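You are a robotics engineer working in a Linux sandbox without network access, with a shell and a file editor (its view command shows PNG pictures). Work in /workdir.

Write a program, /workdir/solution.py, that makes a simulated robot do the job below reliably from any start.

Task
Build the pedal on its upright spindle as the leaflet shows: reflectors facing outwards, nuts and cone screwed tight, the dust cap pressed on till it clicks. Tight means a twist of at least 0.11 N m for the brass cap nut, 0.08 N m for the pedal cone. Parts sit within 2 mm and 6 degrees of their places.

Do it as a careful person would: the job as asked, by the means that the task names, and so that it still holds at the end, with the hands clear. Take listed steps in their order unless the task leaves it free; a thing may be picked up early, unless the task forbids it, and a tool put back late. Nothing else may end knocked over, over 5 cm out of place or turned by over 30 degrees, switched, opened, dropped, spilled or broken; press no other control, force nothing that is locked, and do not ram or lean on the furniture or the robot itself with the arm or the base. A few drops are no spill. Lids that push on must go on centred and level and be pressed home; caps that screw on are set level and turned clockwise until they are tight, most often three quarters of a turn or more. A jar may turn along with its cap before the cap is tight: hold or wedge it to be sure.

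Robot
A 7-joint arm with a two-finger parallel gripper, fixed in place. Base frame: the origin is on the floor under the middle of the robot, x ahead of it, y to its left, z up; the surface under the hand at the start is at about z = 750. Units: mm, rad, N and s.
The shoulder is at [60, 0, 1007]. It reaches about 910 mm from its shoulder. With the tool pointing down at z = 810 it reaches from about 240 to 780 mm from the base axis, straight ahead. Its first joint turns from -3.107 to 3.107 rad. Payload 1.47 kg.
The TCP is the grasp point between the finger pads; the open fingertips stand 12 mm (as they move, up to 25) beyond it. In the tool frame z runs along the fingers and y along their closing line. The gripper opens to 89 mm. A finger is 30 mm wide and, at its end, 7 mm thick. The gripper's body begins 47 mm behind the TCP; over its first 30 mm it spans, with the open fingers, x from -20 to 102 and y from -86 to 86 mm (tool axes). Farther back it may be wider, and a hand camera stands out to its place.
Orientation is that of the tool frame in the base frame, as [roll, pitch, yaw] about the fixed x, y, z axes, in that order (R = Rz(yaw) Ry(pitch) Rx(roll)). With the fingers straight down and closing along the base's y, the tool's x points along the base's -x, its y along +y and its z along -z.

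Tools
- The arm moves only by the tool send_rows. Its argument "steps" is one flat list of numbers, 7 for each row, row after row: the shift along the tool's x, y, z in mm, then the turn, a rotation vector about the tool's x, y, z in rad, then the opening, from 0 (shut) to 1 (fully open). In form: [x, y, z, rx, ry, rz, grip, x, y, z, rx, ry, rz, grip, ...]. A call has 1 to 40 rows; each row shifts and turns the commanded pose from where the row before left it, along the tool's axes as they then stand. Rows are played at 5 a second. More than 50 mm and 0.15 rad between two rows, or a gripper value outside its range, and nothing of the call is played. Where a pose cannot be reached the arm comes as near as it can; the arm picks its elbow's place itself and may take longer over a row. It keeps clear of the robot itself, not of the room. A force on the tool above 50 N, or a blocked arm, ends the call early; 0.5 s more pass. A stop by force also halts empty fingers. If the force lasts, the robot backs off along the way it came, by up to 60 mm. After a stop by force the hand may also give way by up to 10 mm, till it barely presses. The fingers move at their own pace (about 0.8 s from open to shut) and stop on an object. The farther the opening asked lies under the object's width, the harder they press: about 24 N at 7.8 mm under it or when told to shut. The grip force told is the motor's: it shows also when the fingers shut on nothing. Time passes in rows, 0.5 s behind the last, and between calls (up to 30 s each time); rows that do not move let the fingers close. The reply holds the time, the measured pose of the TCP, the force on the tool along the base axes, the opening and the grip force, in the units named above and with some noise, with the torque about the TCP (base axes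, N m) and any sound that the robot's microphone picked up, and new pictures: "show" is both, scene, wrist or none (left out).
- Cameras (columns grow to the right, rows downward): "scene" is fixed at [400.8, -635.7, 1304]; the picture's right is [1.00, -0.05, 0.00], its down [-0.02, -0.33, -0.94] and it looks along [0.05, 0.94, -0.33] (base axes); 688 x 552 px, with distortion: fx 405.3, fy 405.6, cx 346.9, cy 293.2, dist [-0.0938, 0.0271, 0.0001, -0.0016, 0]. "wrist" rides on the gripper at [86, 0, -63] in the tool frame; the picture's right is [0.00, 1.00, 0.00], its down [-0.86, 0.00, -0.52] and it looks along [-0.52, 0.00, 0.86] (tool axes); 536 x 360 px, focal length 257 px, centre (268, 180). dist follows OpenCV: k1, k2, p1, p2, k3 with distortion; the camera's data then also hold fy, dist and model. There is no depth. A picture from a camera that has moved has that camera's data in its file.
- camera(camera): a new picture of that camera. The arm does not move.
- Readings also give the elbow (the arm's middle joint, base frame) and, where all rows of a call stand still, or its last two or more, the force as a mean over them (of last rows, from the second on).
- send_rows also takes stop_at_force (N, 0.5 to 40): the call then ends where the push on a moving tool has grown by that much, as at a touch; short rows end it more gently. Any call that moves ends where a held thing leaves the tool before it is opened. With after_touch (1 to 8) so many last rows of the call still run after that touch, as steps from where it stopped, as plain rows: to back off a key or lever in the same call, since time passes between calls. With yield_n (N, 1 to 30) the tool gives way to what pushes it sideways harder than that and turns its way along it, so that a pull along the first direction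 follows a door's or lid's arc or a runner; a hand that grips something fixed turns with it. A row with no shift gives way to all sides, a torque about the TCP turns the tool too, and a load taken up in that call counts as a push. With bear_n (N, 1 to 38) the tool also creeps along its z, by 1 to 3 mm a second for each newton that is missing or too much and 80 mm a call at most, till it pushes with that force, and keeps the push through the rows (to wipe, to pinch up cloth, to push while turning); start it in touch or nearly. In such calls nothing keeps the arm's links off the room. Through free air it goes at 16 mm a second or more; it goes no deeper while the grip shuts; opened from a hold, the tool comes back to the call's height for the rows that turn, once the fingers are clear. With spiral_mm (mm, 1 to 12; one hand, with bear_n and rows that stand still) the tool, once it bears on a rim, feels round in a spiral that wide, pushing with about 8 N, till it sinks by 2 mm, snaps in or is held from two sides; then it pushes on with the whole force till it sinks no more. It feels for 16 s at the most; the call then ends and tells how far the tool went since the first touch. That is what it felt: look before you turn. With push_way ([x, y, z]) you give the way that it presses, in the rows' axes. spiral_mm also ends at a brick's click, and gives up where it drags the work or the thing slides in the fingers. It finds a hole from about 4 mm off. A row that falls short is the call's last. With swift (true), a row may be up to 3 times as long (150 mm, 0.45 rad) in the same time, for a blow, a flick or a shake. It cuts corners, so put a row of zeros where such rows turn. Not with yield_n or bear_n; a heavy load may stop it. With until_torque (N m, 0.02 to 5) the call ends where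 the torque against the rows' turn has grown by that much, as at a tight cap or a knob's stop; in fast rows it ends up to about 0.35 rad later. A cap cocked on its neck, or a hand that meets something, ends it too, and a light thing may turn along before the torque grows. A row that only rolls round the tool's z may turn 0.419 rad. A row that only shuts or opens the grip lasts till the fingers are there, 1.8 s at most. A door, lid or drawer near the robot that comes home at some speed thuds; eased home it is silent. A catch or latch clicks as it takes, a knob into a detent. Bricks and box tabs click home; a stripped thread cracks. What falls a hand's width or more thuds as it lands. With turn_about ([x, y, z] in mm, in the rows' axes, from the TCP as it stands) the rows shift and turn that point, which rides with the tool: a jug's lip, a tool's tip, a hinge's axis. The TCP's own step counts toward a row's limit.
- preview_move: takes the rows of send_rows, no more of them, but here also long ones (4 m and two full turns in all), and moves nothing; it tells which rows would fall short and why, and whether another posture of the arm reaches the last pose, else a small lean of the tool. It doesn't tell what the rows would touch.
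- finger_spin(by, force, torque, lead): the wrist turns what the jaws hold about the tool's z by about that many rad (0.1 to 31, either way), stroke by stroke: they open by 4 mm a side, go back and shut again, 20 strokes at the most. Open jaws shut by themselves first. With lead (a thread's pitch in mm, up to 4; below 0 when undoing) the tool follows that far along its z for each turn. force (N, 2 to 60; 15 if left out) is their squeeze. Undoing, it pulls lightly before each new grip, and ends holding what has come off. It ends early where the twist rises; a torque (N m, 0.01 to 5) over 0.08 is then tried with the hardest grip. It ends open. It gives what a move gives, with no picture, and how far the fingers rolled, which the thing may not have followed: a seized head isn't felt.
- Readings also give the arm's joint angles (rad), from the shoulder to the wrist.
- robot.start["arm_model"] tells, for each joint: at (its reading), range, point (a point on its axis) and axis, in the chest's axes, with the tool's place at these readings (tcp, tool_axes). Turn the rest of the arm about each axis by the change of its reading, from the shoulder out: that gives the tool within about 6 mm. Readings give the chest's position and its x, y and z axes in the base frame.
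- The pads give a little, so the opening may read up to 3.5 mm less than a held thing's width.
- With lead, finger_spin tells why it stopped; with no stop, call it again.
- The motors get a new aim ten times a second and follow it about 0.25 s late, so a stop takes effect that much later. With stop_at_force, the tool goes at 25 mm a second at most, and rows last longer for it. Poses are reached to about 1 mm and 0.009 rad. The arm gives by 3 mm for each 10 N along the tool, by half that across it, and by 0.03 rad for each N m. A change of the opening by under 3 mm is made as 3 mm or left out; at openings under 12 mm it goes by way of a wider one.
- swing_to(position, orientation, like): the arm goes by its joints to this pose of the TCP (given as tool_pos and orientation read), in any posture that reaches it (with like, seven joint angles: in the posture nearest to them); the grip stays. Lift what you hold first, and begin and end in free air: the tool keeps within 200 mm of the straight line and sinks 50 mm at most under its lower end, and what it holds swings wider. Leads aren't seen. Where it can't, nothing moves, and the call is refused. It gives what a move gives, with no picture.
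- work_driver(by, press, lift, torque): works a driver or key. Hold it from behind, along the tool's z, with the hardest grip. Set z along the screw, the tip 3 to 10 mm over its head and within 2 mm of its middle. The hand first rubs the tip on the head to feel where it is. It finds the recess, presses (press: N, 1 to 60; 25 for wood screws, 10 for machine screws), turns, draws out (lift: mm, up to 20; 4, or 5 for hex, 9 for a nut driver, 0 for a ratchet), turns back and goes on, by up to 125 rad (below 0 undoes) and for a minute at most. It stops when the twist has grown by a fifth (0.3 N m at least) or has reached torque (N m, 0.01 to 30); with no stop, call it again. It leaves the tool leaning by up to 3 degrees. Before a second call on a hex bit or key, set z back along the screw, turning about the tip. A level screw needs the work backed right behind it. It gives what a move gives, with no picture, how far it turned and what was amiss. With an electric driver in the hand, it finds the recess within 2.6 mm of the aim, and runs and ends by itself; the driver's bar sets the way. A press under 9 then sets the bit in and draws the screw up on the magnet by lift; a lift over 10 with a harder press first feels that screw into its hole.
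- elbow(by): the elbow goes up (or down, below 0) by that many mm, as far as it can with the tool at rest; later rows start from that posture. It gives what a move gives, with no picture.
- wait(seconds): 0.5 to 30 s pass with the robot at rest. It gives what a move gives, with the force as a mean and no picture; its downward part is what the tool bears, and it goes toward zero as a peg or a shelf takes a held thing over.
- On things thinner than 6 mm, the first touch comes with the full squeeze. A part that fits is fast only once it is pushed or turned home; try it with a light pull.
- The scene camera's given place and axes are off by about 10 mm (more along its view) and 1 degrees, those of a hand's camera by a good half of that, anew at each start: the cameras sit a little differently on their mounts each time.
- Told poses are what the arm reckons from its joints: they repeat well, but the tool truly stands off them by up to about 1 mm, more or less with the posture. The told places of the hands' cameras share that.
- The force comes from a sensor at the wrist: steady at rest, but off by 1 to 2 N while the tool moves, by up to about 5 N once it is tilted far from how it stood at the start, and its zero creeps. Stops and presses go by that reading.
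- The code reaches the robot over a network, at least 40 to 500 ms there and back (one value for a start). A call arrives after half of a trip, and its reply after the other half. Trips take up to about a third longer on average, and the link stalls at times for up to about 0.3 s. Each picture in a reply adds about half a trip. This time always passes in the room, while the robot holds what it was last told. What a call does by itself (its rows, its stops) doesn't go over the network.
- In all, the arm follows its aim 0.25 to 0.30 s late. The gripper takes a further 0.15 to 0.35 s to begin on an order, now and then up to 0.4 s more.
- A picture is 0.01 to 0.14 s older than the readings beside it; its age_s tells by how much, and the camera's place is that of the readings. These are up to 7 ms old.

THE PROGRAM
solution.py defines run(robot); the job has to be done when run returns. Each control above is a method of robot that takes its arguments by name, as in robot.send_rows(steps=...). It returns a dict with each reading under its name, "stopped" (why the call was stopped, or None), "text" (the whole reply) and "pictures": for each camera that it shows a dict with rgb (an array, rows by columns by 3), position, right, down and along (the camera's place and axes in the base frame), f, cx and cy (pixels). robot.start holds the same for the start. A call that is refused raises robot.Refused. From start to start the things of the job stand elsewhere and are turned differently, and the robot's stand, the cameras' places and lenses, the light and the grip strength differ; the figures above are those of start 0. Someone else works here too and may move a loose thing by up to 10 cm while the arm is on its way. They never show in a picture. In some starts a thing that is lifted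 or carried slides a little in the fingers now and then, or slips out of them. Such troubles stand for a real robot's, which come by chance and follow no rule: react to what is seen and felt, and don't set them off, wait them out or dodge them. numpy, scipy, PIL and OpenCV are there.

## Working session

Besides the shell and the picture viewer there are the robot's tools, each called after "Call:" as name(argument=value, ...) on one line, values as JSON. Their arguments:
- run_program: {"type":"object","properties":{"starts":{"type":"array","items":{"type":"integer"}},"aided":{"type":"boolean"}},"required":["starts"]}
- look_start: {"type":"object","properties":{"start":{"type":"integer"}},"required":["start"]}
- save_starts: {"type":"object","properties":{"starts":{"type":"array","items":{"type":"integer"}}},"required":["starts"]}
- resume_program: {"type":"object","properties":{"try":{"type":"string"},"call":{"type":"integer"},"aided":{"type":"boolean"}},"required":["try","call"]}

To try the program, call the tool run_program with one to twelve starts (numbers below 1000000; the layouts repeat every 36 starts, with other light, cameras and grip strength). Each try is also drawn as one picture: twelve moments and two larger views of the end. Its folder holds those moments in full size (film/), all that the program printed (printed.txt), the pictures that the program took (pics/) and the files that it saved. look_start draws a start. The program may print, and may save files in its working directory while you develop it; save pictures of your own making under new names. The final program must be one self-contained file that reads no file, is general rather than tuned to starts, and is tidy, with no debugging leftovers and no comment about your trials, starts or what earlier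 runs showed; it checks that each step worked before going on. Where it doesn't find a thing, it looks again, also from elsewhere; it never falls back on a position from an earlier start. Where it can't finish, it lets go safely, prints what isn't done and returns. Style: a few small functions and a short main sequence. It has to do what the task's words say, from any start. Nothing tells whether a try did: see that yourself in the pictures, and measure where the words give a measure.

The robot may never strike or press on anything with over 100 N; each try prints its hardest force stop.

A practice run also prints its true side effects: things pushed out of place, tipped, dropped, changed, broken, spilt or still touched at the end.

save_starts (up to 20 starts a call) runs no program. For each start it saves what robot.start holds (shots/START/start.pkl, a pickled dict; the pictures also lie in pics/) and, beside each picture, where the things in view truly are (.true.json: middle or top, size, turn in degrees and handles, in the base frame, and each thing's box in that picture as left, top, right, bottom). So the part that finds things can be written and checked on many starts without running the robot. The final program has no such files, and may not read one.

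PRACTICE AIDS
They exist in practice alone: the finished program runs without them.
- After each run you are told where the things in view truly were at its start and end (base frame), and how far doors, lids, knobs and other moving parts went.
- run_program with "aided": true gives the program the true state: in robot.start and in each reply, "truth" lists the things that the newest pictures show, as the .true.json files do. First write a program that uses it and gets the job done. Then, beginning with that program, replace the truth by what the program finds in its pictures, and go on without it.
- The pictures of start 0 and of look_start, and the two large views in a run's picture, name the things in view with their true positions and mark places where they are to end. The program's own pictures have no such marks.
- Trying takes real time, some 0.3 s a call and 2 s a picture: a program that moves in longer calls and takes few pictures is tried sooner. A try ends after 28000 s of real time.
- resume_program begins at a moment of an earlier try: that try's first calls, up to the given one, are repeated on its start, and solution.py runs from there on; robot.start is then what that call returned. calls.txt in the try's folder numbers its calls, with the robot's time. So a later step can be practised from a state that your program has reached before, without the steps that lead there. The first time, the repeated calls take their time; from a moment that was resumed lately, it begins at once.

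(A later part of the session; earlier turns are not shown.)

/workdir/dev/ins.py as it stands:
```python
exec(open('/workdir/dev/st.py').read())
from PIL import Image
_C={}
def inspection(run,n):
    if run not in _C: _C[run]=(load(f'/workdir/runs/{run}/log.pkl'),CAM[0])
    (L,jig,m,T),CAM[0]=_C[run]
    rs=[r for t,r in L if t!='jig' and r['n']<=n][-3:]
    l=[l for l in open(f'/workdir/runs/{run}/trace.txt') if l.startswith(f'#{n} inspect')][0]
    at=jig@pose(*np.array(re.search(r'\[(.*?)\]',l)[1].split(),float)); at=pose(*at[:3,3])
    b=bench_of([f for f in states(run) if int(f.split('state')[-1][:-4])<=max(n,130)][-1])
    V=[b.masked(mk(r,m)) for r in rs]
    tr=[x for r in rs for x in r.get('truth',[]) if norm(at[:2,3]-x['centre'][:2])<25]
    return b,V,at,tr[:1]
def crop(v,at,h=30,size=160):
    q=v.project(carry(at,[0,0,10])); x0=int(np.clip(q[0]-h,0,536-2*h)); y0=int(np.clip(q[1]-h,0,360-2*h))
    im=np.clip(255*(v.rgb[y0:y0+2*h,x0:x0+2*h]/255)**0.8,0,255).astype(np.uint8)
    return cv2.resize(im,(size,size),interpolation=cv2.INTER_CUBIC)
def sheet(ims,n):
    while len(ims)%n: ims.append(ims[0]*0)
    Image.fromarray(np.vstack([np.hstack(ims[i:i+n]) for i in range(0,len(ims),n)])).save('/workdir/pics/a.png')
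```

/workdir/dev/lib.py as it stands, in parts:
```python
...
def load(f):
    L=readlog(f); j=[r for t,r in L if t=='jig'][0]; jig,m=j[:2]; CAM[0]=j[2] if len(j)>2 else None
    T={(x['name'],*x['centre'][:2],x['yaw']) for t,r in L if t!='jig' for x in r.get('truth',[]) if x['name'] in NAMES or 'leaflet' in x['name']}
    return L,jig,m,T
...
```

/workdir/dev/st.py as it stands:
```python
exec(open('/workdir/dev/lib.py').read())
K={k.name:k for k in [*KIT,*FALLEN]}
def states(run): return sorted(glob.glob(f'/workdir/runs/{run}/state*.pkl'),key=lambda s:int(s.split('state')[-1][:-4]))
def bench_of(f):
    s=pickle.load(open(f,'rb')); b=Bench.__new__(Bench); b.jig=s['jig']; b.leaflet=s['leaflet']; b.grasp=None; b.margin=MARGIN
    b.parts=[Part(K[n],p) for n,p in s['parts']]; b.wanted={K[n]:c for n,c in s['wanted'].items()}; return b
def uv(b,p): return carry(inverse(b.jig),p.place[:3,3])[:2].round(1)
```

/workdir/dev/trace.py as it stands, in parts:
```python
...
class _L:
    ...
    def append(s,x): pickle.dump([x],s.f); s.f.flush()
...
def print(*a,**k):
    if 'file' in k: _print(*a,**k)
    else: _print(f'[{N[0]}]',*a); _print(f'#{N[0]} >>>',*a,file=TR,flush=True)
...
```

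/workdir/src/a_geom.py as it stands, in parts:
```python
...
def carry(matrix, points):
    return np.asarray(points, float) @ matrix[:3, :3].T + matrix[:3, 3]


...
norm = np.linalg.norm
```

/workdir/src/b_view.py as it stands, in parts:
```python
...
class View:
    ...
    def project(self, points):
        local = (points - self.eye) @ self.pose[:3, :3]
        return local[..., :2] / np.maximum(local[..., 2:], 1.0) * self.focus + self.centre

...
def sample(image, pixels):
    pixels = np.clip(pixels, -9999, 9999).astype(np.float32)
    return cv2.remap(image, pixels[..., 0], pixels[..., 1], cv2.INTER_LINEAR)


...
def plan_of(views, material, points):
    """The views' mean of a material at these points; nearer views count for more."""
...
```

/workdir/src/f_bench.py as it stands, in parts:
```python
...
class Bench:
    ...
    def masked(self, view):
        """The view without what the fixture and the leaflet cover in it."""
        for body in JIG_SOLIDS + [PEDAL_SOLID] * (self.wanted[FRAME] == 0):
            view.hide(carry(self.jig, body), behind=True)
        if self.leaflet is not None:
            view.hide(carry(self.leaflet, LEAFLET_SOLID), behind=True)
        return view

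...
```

```bash
cd /workdir && grep -h "peak MB" runs/051_*/trace.txt | tr '\n' ' '; for s in 207 211 230; do echo; grep -B3 -A1 "^[0-9].*was blocked" runs/051_start$s/trace.txt | cut -c1-215 | head -4; grep "^#.* jig " runs/051_start$s/trace.txt | cut -c1-50; done
```

```text
#535 peak MB 291 #735 peak MB 258 #609 peak MB 291 #594 peak MB 293 #196 peak MB 261 #822 peak MB 291 #1052 peak MB 292 #823 peak MB 298 #441 peak MB 292 #654 peak MB 290 
588 look<look<close_views 2 {'show': 'wrist'} t1485.7 r1738 [-176.4  597.2  174.6] y-3.07 F [-0.3 -0.7  0.2] Tz 0.0 w 6.0 0.1 
589 travel<look<close_views 15  t1489.5 r1741 [-177.2  597.5  174.5] y1.11 F [-0.6 -0.5  0.6] Tz 0.01 w 6.0 0.1 
590 look<look<close_views 2 {'show': 'wrist'} t1490.6 r1743 [-177.1  597.5  174.6] y1.12 F [-0.5 -0.5  0.6] Tz 0.0 w 6.0 0.0 
591 travel<look<close_views 15  t1492.7 r1745 [-176.5  597.6  175.2] y0.31 F [-0.1 -0.6  0.5] Tz 0.0 w 6.0 0.1 stops so far: 1 | stopped in row 8: the arm was blocked (arm near the robot's body); the
#121 jig [403.35 290.12 750.  ] 0.787 [-3.74 -1.14

190 travel<look<close_views 21  t570.2 r788 [-184.2  596.2  174.7] y-3.09 F [ 0.2 -0.5  0.7] Tz 0.03 w 80.9 0.1 
191 straighten<travel<look 0  t571.9 r790 [-184.4  595.8  174.2] y-3.09 F [-0.5 -0.6  0.3] Tz 0.02 w 80.9 0.1 
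192 look<look<close_views 2 {'show': 'wrist'} t573.3 r792 [-184.2  595.7  175.5] y-3.09 F [-0.1 -0.3  0.3] Tz 0.02 w 80.9 0.1 
193 travel<look<close_views 15  t576.6 r794 [-183.4  595.7  176.1] y1.93 F [-0.1 -0.3  0.1] Tz 0.03 w 80.9 0.1 stops so far: 1 | stopped in row 11: the arm was blocked (arm near the robot's body); th
#116 jig [403.68 360.81 750.  ] 0.785 [-0.79 -1.72

435 look<look<close_views 2 {'show': 'wrist'} t1086.3 r1433 [-185.9  597.1  174.5] y-3.05 F [-0.1  0.7  0.1] Tz -0.02 w 80.7 0.1 
436 travel<look<close_views 15  t1090.0 r1435 [-186.6  597.   174.1] y1.13 F [-0.4  0.4  0.4] Tz -0.03 w 80.7 0.0 
437 look<look<close_views 2 {'show': 'wrist'} t1091.0 r1437 [-186.6  597.1  174.3] y1.14 F [-0.4  0.7  0.3] Tz -0.03 w 80.7 0.1 
438 travel<look<close_views 15  t1092.6 r1438 [-186.3  597.3  175.3] y0.62 F [-0.4  0.9  0.2] Tz -0.02 w 80.7 0.0 stops so far: 1 | stopped in row 6: the arm was blocked (arm near the robot's body); the
#117 jig [403.   290.56 750.  ] 0.786 [-8.27  0.42
```

```bash
cd /workdir && cat > dev/t_z.py <<'E'
exec(open('/workdir/dev/ins.py').read())
ims=[]
for run,ns in (('051_start207',(588,590)),('051_start211',(192,))):
    L,jig,m,T=load(f'/workdir/runs/{run}/log.pkl')
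    for t,r in L:
        if t!='jig' and r['n'] in ns: print(r['tool_pos'],r['joint angles'],r['elbow']); ims.append(cv2.resize(r['pictures']['wrist']['rgb'].astype(np.uint8),None,fx=.7,fy=.7))
sheet(ims,3)
E
python3 dev/t_z.py; grep -A1 "^591\|^590" runs/051_start207/calls.txt | cut -c1-100 | head -3; python3 - <<'E'
import glob,json,numpy as np
b=[]
for f in glob.glob('/workdir/shots/*/**/*.true.json',recursive=True):
    d=json.load(open(f)); d=d if isinstance(d,list) else next(v for v in d.values() if isinstance(v,list))
    for x in d:
        c=x.get('centre') or x.get('middle')
        if c and 'leaflet' not in x['name'] and ('pedal' in x['name'] or 'nut' in x['name']): b.append(np.arctan2(c[1],c[0]-60))
print(len(b),np.percentile(b,[0,1,99,100]))
E
```

```text
[-144.3, 586.6, 924.6] [1.866, 0.557, 0.058, 1.4, -0.037, 1.189, -2.077] [-1.0, 189.8, 1227.9]
[-144.9, 586.3, 924.6] [1.902, 0.555, 0.005, 1.4, -0.002, 1.187, 0.003] [-5.3, 187.9, 1228.0]
[-147.6, 652.1, 925.5] [1.861, 0.866, 0.04, 0.885, -0.033, 1.389, -2.082] [-15.7, 246.0, 1157.0]
590 1490.6 s send_rows
591 1492.7 s send_rows
592 1493.9 s send_rows
852 [-1.64136859 -1.2224563   1.45656971  1.55141891]
```

View /workdir/pics/a.png

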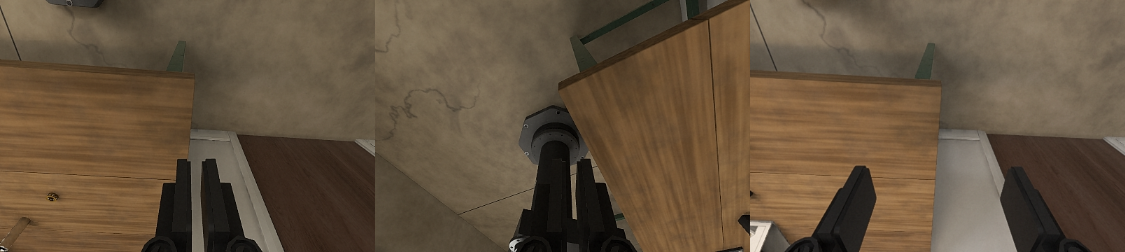

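```bash
cd /workdir && cat > dev/t_z.py <<'E'
exec(open('/workdir/dev/ins.py').read())
def bench_top(views, jig):
    grid = np.dstack(np.mgrid[-350:350:5, -800:800:5, :1][..., 0])
    labels = ndimage.label(cv2.blur(plan_of(views, "wood", carry(jig, grid)), (3, 3)) > 0.7)[0]
    return cv2.convexHull(np.int32(grid[labels == np.bincount(labels[labels > 0]).argmax()][:, :2]))
ims=[]; i=0
for run in sorted(glob.glob('/workdir/runs/04[68]_*'))+sorted(glob.glob('/workdir/runs/044_*')):
    run=run.split('/')[-1]
    L,jig,m,T=load(f'/workdir/runs/{run}/log.pkl'); b=bench_of(states(run)[0])
    V=[b.masked(mk(r,m)) for r in [r for t,r in L if t.endswith('sweep')][:7]]; del L
    H=bench_top(V,jig); P=np.array([uv(b,p) for p in b.parts])
    print(run[-3:],'x',H[:,0,0].min(),'y',H[:,0,1].min(),H[:,0,1].max(),'parts',P[:,0].min().round(),P[:,1].min().round(),P[:,1].max().round(),'d',round(min(cv2.pointPolygonTest(H,tuple(map(float,p)),True) for p in P)),end=' | ' if i%2==0 else '\n'); i+=1
    if i%3==0:
        grid = np.dstack(np.mgrid[-350:350:4, -800:800:4, :1][..., 0]); pts=carry(jig,grid); tot=0;w=1e-9
        for v in V:
            px=v.project(pts); s=(sample(v.clear,px)*(100/norm(pts-v.eye,axis=-1))**6)[...,None]; tot=tot+s*sample(v.rgb,px); w=w+s
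        im=np.ascontiguousarray(np.uint8(np.clip(tot/w,0,255))); cv2.polylines(im,[np.int32((H[:,0,::-1]+[800,350])/4)],True,(0,255,0)); ims.append(im[::-1,::-1])
sheet(ims,4)
E
python3 dev/t_z.py 2>&1 | cut -c1-200 | tail -20
```

```text
212 x -350 y -800 595 parts -155.0 -162.0 340.0 d 97 | 213 x -350 y -800 600 parts -148.0 -338.0 223.0 d 119
214 x -275 y -800 595 parts -157.0 -333.0 310.0 d 84 | 215 x -350 y -800 595 parts -138.0 -446.0 413.0 d 103
216 x -350 y -800 595 parts -151.0 -408.0 327.0 d 93 | 217 x -320 y -725 595 parts -132.0 -247.0 336.0 d 81
218 x -350 y -800 595 parts -53.0 -347.0 259.0 d 205 | 219 x -350 y -790 595 parts -130.0 -432.0 323.0 d 136
220 x -350 y -800 595 parts -132.0 -314.0 156.0 d 121 | 221 x -350 y -800 595 parts -131.0 -301.0 372.0 d 85
222 x -350 y -800 595 parts -102.0 -343.0 306.0 d 178 | 223 x -290 y -800 600 parts -110.0 -368.0 345.0 d 127
217 x -320 y -720 595 parts -131.0 -247.0 337.0 d 81 | 221 x -350 y -800 595 parts -128.0 -301.0 373.0 d 83
224 x -350 y -800 595 parts -150.0 -375.0 294.0 d 100 | 225 x -350 y -800 595 parts -120.0 -368.0 308.0 d 119
226 x -350 y -800 595 parts -145.0 -376.0 256.0 d 115 | 227 x -350 y -730 595 parts -128.0 -315.0 409.0 d 107
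228 x -350 y -790 595 parts -119.0 -280.0 402.0 d 112 | 229 x -350 y -800 595 parts -133.0 -381.0 404.0 d 149
230 x -325 y -800 595 parts -116.0 -358.0 314.0 d 108 | 231 x -340 y -800 600 parts -139.0 -217.0 318.0 d 99
232 x -320 y -800 595 parts -126.0 -317.0 357.0 d 82 | 233 x -350 y -800 595 parts -88.0 -300.0 280.0 d 117
200 x -350 y -800 600 parts -129.0 -289.0 425.0 d 92 | 201 x -350 y -800 595 parts -137.0 -296.0 230.0 d 124
202 x -350 y -800 600 parts -75.0 -369.0 321.0 d 181 | 203 x -350 y -800 595 parts -116.0 -220.0 301.0 d 124
204 x -350 y -800 595 parts -119.0 -368.0 274.0 d 160 | 205 x -350 y -800 595 parts -147.0 -392.0 366.0 d 127
206 x -350 y -800 595 parts -138.0 -278.0 371.0 d 77 | 207 x -275 y -620 595 parts -78.0 -252.0 352.0 d 135
208 x -350 y -800 595 parts -109.0 -363.0 257.0 d 147 | 209 x -300 y -630 595 parts -124.0 -280.0 347.0 d 93
210 x -350 y -800 595 parts -151.0 -242.0 344.0 d 110 | 211 x -350 y -800 595 parts -134.0 -383.0 223.0 d 134
```

View /workdir/pics/a.png

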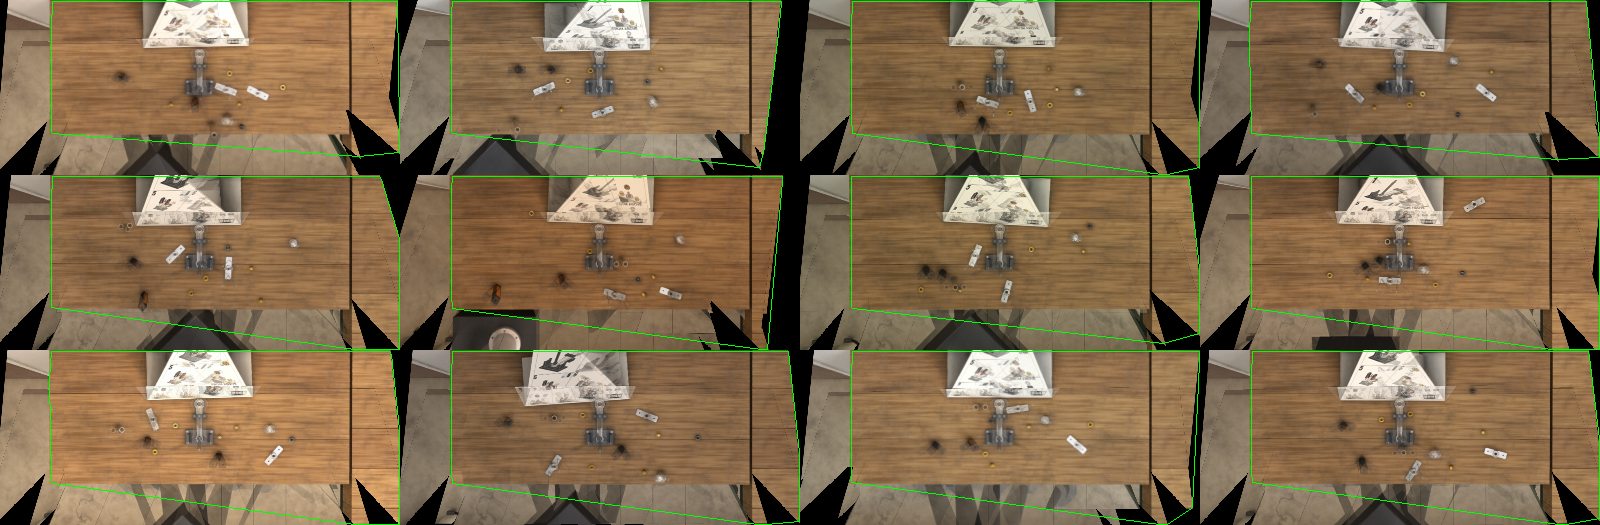

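```bash
cd /workdir && wc -l src/*.py && cat build.sh && cat src/a_geom.py src/b_view.py src/c_edges.py
```

```text
   65 src/a_geom.py
  160 src/b_view.py
  125 src/c_edges.py
  238 src/d_shapes.py
  220 src/e_arm.py
  255 src/f_bench.py
  296 src/g_hand.py
  249 src/h_fit.py
 1608 total
#!/bin/sh
cd /workdir; cat src/[a-y]_*.py "$@" > solution.py
"""Builds the rubber-block pedal on its upright spindle, guided by the wrist camera.

Lengths are in mm and angles in rad. A pose is a 4 x 4 matrix. Heights of shapes count from
their foot. The fixture's frame has its origin on the bench under the spindle, its x along the
crank toward the leaflet and its y along the pedal.
"""
import re
from contextlib import suppress
from dataclasses import dataclass
from itertools import cycle, product

import cv2
import numpy as np
from scipy import ndimage
from scipy.spatial.transform import Rotation

BENCH = 750.0


# ---------------------------------------------------------------- poses

def pose(x=0.0, y=0.0, z=0.0, yaw=0.0, pitch=0.0, roll=0.0):
    matrix = np.eye(4)
    matrix[:3, :3] = Rotation.from_euler("xyz", [roll, pitch, yaw]).as_matrix()
    matrix[:3, 3] = x, y, z
    return matrix


def tool_pose(point, yaw, lean=0.0):
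    """The tool pointing down, its camera toward yaw and its fingers leaning that way."""
    return pose(*point, yaw, -lean, np.pi)


def raised(matrix, by):
    return pose(z=by) @ matrix


def spun(matrix, axis, by):
    """A pose turned anticlockwise about an upright axis through a point."""
    return pose(*axis[:2], 0, by) @ pose(*-axis[:2]) @ matrix


def carry(matrix, points):
    return np.asarray(points, float) @ matrix[:3, :3].T + matrix[:3, 3]


def heading(matrix):
    return np.arctan2(matrix[1, 0], matrix[0, 0])


def apart(matrix, other):
    return norm((matrix - other)[:2, 3])


def wrap(angle):
    return (angle + np.pi) % (2 * np.pi) - np.pi


def ramp(value, low, high):
    return np.clip((value - low) / (high - low), 0, 1)


inverse = np.linalg.inv
norm = np.linalg.norm


# ---------------------------------------------------------------- pictures

def tool_of(reply):
    return pose(*reply["tool_pos"], *reply["orientation"][::-1])


def camera_of(reply):
    """The wrist camera's told pose in the tool's frame."""
    picture = reply["pictures"]["wrist"]
    axes = np.array([picture["right"], picture["down"], picture["along"]]).T
    camera = pose(*picture["position"])
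    camera[:3, :3] = Rotation.from_matrix(axes).as_matrix()
    return inverse(tool_of(reply)) @ camera


class View:
    """A wrist picture. The mount (a shift and a turn) corrects the camera's told pose."""

    def __init__(self, reply, camera, mount):
        picture = reply["pictures"]["wrist"]
        self.tool = tool_of(reply)
        self.told = self.tool @ camera
        self.focus = picture["f"]
        self.centre = np.array([picture["cx"], picture["cy"]]) - 0.5
        rgb = cv2.GaussianBlur(picture["rgb"].astype(np.float32), (0, 0), 0.6)
        self.tone = np.log(rgb + 25)
        self.maps = materials(rgb)
        self.clear = np.ones(rgb.shape[:2], np.float32)
        self.bare = self.clear.copy()
        self.remount(mount)

    def remount(self, mount):
        self.pose = self.told @ pose(*mount)
        self.eye = self.pose[:3, 3]

    def project(self, points):
        local = (points - self.eye) @ self.pose[:3, :3]
        return local[..., :2] / np.maximum(local[..., 2:], 1.0) * self.focus + self.centre

    def shows(self, material, points):
        """How much the view shows of a material at these points, from 0 to 1."""
        return sample(self.maps[material], self.project(points)) / 255

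    def hide(self, body, behind=False):
        """Marks what a convex body covers as unseen, or as no bare bench if it stands behind."""
        hull = cv2.convexHull(np.clip(self.project(body), -9999, 9999).astype(np.int32))
        for mask in (self.bare,) if behind else (self.bare, self.clear):
            cv2.fillConvexPoly(mask, hull, 0.0)


def sample(image, pixels):
    pixels = np.clip(pixels, -9999, 9999).astype(np.float32)
    return cv2.remap(image, pixels[..., 0], pixels[..., 1], cv2.INTER_LINEAR)


def materials(rgb):
    """How much each pixel looks like each material, judged against the bench's wood."""
    red, green, blue = np.log(rgb + 6).transpose(2, 0, 1)
    warm, yellow = red - green, green - blue
    wood = (warm + yellow > 0.45) & (warm > 0.12) & (green > 3.8)
    if wood.sum() < 100:
        wood[:] = True
    warm, yellow, light = (m - np.median(m[wood]) for m in (warm, yellow, green))
    grey = ramp(-warm - yellow, 0.1, 0.3)
    dim = ramp(-light, 0.2, 0.55)
    orange = ramp(warm, 0.1, 0.25) * ramp(yellow, 0.05, 0.2)
    brass = ramp(yellow - warm, 0.08, 0.25) * (1 - orange)
    dark = np.maximum(grey * dim, ramp(-light, 0.9, 1.3))
    steel = grey * (1 - dim)
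    rubber = cv2.morphologyEx(np.maximum(dark, orange), cv2.MORPH_CLOSE, np.ones((5, 5)))
    maps = dict(steel=steel, dark=dark, brass=brass, orange=orange, metal=grey, rubber=rubber,
                shiny=np.maximum(brass, steel), hole=ramp(-light, 0.3, 0.9),
                light=ramp(light, -0.45, -0.05), shade=ramp(-light, -0.2, 0.3),
                wood=1 - np.maximum.reduce([grey, dark, brass, orange]))
    maps["open"] = cv2.erode(maps["wood"], None)
    return {name: np.uint8(255 * image + 0.5) for name, image in maps.items()}


def plan_of(views, material, points):
    """The views' mean of a material at these points; nearer views count for more."""
    total, weight = 0.0, 1e-9
    for view in views:
        pixels = view.project(points)
        share = sample(view.bare, pixels) * (100 / norm(points - view.eye, axis=-1)) ** 3
        total = total + share * sample(view.maps[material], pixels) / 255
        weight = weight + share
    return np.where(weight > 1e-6, total / weight, 0.3).astype(np.float32)


def novelty(view, before):
    """How much each pixel differs from an earlier view from about the same pose, shadows aside."""
    square = np.array([(x, y, 15) for x in (-50, 50) for y in (-50, 50)]) + [*view.eye[:2], BENCH]
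    warp = cv2.getPerspectiveTransform(*(np.float32(each.project(square)) for each in (before, view)))
    tone = cv2.warpPerspective(before.tone, warp, view.clear.shape[::-1])
    tone += np.median(view.tone - tone, axis=(0, 1))
    step = view.tone - np.clip(view.tone, cv2.erode(tone, None), cv2.dilate(tone, None))
    return np.maximum(ramp(step.std(2), 0.02, 0.06), ramp(abs(step.mean(2) + 0.08), 0.16, 0.3))


def may_be_filled(views, points):
    """Which of these points none of the views shows open bench through."""
    return np.all([view.shows("open", points) < 0.3 for view in views], axis=0)


def lumps(views, earlier, corner, size, cell=2.5):
    """The points in a box that things fill which earlier views did not show; the largest lump first."""
    votes = [view.clear * (novelty(view, min(earlier, key=lambda other: norm(other.eye - view.eye))) - 0.5)
             for view in views]
    slab, filled = np.dstack(np.mgrid[:1, :size[1]:cell, :size[2]:cell][:, 0]), []
    for x in np.arange(0, size[0], cell):
        points = carry(corner @ pose(x), slab)
        new = sum(sample(vote, view.project(points)) for view, vote in zip(views, votes)) > 0.6
        filled.append(new & may_be_filled(views, points))
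    labels = ndimage.label(ndimage.binary_dilation(filled, np.ones((3, 3, 3))))[0] * filled
    sizes = np.bincount(labels[labels > 0])
    return [carry(corner, cell * np.argwhere(labels == label))
            for label in np.argsort(-sizes)[:4] if sizes[label] > 40]


def match(views, patches, centre, half_x, half_y, cell, yaws):
    """Scores a pattern of material patches all over a rectangle of the bench round a pose.

    Returns the scores and poses of the peaks, the best first.
    """
    border = max(size for _, _, size, _ in patches)
    x, y = np.meshgrid(*(np.arange(-half - border, half + border, cell) for half in (half_x, half_y)))
    plans = [plan_of(views, material, carry(centre, np.dstack([x, y, np.full(x.shape, z)])))
             for material, z, _, _ in patches]
    best, best_yaw = np.zeros(x.shape, np.float32), np.zeros(x.shape)
    for yaw in yaws:
        means = []
        for plan, (_, _, size, inside) in zip(plans, patches):
            line = np.arange(-round(size / cell), round(size / cell) + 1) * cell
            a, b = np.meshgrid(line, line)
            mask = inside(a * np.cos(yaw) + b * np.sin(yaw), b * np.cos(yaw) - a * np.sin(yaw))
            means.append(cv2.filter2D(plan, -1, mask.astype(np.float32) / mask.sum()))
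        score = 1 / np.mean(1 / np.maximum(means, 0.01), axis=0)
        best_yaw[score > best] = yaw
        best = np.maximum(best, score)
    best[(abs(x) > half_x) | (abs(y) > half_y)] = 0
    peaks = (best == cv2.dilate(best, np.ones((2 * round(8 / cell) + 1,) * 2))) & (best > 0.35)
    found = [(score, centre @ pose(a, b, 0, yaw)) for score, a, b, yaw
             in zip(best[peaks], x[peaks], y[peaks], best_yaw[peaks])]
    return sorted(found, key=lambda item: -item[0])


def ring(material, z, inner, outer, at=0.0):
    """A patch: a ring, or a pair of rings at either side."""
    return (material, z, abs(at) + outer,
            lambda x, y: abs(np.hypot(abs(x) - at, y) - (outer + inner) / 2) <= (outer - inner) / 2)


def band(material, z, half_x, half_y, width=np.inf, at=0.0):
    """A patch: a rectangle, or a band of that width along its inside."""
    def inside(x, y):
        depth = np.minimum(half_x - abs(x - at), half_y - abs(y))
        return (depth >= 0) & (depth <= width)
    return material, z, np.hypot(half_x + abs(at), half_y), inside


# ---------------------------------------------------------------- fitting edges
# A shape is an array of edge points: x, y, z, outward x, outward y, sort, shade. Shade is 1
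# where the inside is the brighter side, -1 where it is the darker, 0 where that varies.

ALWAYS, FAR_SIDE, UPRIGHT, NEAR_SIDE = range(4)


def rim(radius, z, shade=0, at=(0, 0), sort=ALWAYS):
    turn = np.linspace(0, 2 * np.pi, max(16, round(5 * radius)), endpoint=False)
    return np.array([[at[0] + radius * c, at[1] + radius * s, z, c, s, sort, shade]
                     for c, s in zip(np.cos(turn), np.sin(turn))])


def edge(start, end, z, shade=0, sort=ALWAYS):
    """A straight edge with the inside on its left."""
    along = np.subtract(end, start)
    out = along[1] / norm(along), -along[0] / norm(along)
    return np.array([[*point, z, *out, sort, shade]
                     for point in np.linspace(start, end, round(norm(along) / 1.5))])


def post(radius, low, high, shade=0, at=(0, 0)):
    """The two outlines of an upright cylinder."""
    return np.array([[*at, z, side * radius, 0, UPRIGHT, shade]
                     for z in np.arange(low, high, 1.5) for side in (-1, 1)])


def both_ends(*shapes):
    """The shapes together with their copies after half a turn."""
    shape = np.vstack(shapes)
    return np.vstack([shape, shape * [-1, -1, 1, -1, -1, 1, 1]])


def outline(view, shape, place):
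    """Where a placed shape's edge points fall in a view, their normals, and which show."""
    points, out, sort = shape[:, :3].copy(), shape[:, 3:5].copy(), shape[:, 5]
    to_eye = carry(inverse(place), view.eye)[:2] - points[:, :2]
    distance = norm(to_eye, axis=1, keepdims=True)
    to_eye /= distance
    along = np.c_[-out[:, 1], out[:, 0], np.zeros(len(out))]
    up = sort == UPRIGHT
    radius = out[up, :1]
    slant = np.minimum(abs(radius) / distance[up], 1)
    out[up] = (np.sign(radius) * np.sqrt(1 - slant ** 2) * to_eye[up, ::-1] * [-1, 1]
               + slant * to_eye[up])
    points[up, :2] += out[up] * abs(radius)
    along[up] = 0, 0, 1
    pixels, ahead, outside = (view.project(carry(place, points + 0.2 * shift))
                              for shift in (0, along, np.c_[out, np.zeros(len(out))]))
    normal = (ahead - pixels)[:, ::-1] * [-1, 1]
    normal *= np.sign(((outside - pixels) * normal).sum(1, keepdims=True))
    normal /= norm(normal, axis=1, keepdims=True) + 1e-9
    shows = sort != np.where((out * to_eye).sum(1) < 0, NEAR_SIDE, FAR_SIDE)
    return pixels, normal, shows & (sample(view.clear, pixels[None])[0] > 0.99)


def contrast(view, pixels, normal, shade, offsets):
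    """The strength of an edge across each point, at these offsets along its normal."""
    spots = pixels[:, None] + offsets[None, :, None] * normal[:, None]
    step = sample(view.tone, spots - 0.5 * normal[:, None]) - sample(
        view.tone, spots + 0.5 * normal[:, None])
    return norm(step, axis=2) * (step.sum(2) * shade[:, None] >= 0)


def snap(view, shape, place, reach):
    """Finds the picture's edge within reach of each edge point of the shape."""
    pixels, normal, shows = outline(view, shape, place)
    offsets = np.arange(-reach, reach + 0.1, 0.25)
    strength = contrast(view, pixels, normal, shape[:, 6], offsets)
    peak = np.zeros(strength.shape, bool)
    peak[:, 1:-1] = (strength[:, 1:-1] >= strength[:, :-2]) & (strength[:, 1:-1] > strength[:, 2:])
    best = np.argmax(peak * strength * np.exp(-0.7 * (offsets / reach) ** 2), axis=1)
    rows = np.arange(len(best))
    weight = ramp(strength[rows, best], 0.04, 0.2) * peak[rows, best] * shows
    near = np.maximum(strength - 0.7 * strength[rows, best, None], 0)
    near *= abs(offsets - offsets[best, None]) <= 1
    offset = (near * offsets).sum(1) / (near.sum(1) + 1e-9)
    return pixels + offset[:, None] * normal, normal, weight, shows


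def nudge(view, shape, place, span):
    """The level shift of a placed shape, within span, that lays it best on a view's edges."""
    line = np.linspace(-span, span, 21)
    shifts = np.array([(x, y, 0) for x in line for y in line])
    pixels, normal, shows = outline(view, shape, place)
    points = carry(place, shape[:, :3])
    spots = pixels + view.project(points + shifts[:, None]) - view.project(points)
    step = sample(view.tone, spots - normal) - sample(view.tone, spots + normal)
    strength = np.minimum(norm(step, axis=2), 0.6) * (step.sum(2) * shape[:, 6] >= 0)
    return pose(*shifts[np.argmax(strength @ shows)]) @ place


def fit(views, shape, place, start, spread, span=0, reaches=(3.5, 2.5, 1.5, 1.5)):
    """Tunes the values behind place(values, view) till the shape lies on the pictures' edges.

    Spread tells how far each value is expected to be off, span how far off each view may show
    the shape at first. Returns the values, and the share of the edge points that agree with them.
    """
    start, spread = np.array(start, float), np.array(spread, float)
    scaled = np.zeros(len(start))

    def misfit(scaled):
        values = start + scaled * spread
        return np.concatenate([
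            ((outline(view, shape, place(values, view))[0] - found) * normal).sum(1)
            for view, (found, normal, _, _) in zip(views, marks)])

    for reach in reaches:
        marks = []
        for view in views:
            guess = place(start + scaled * spread, view)
            marks.append(snap(view, shape, nudge(view, shape, guess, span) if span else guess, reach))
        weight = np.concatenate([mark[2] for mark in marks])
        error = misfit(scaled)
        slope = np.array([(misfit(scaled + 1e-3 * unit) - error) / 1e-3
                          for unit in np.eye(len(start))]).T
        change = np.zeros(len(start))
        for scale in np.geomspace(reach + span, 0.25 * reach, 8):
            trust = weight / (1 + ((error + slope @ change) / scale) ** 2)
            change = -np.linalg.solve(slope.T * trust @ slope + np.eye(len(start)),
                                      slope.T @ (trust * error) + scaled)
        scaled, span = scaled + change, 0
    agree = (weight > 0.3) & (abs(misfit(scaled)) < 0.7)
    return start + scaled * spread, agree.sum() / max(sum(mark[3].sum() for mark in marks), 12)
```

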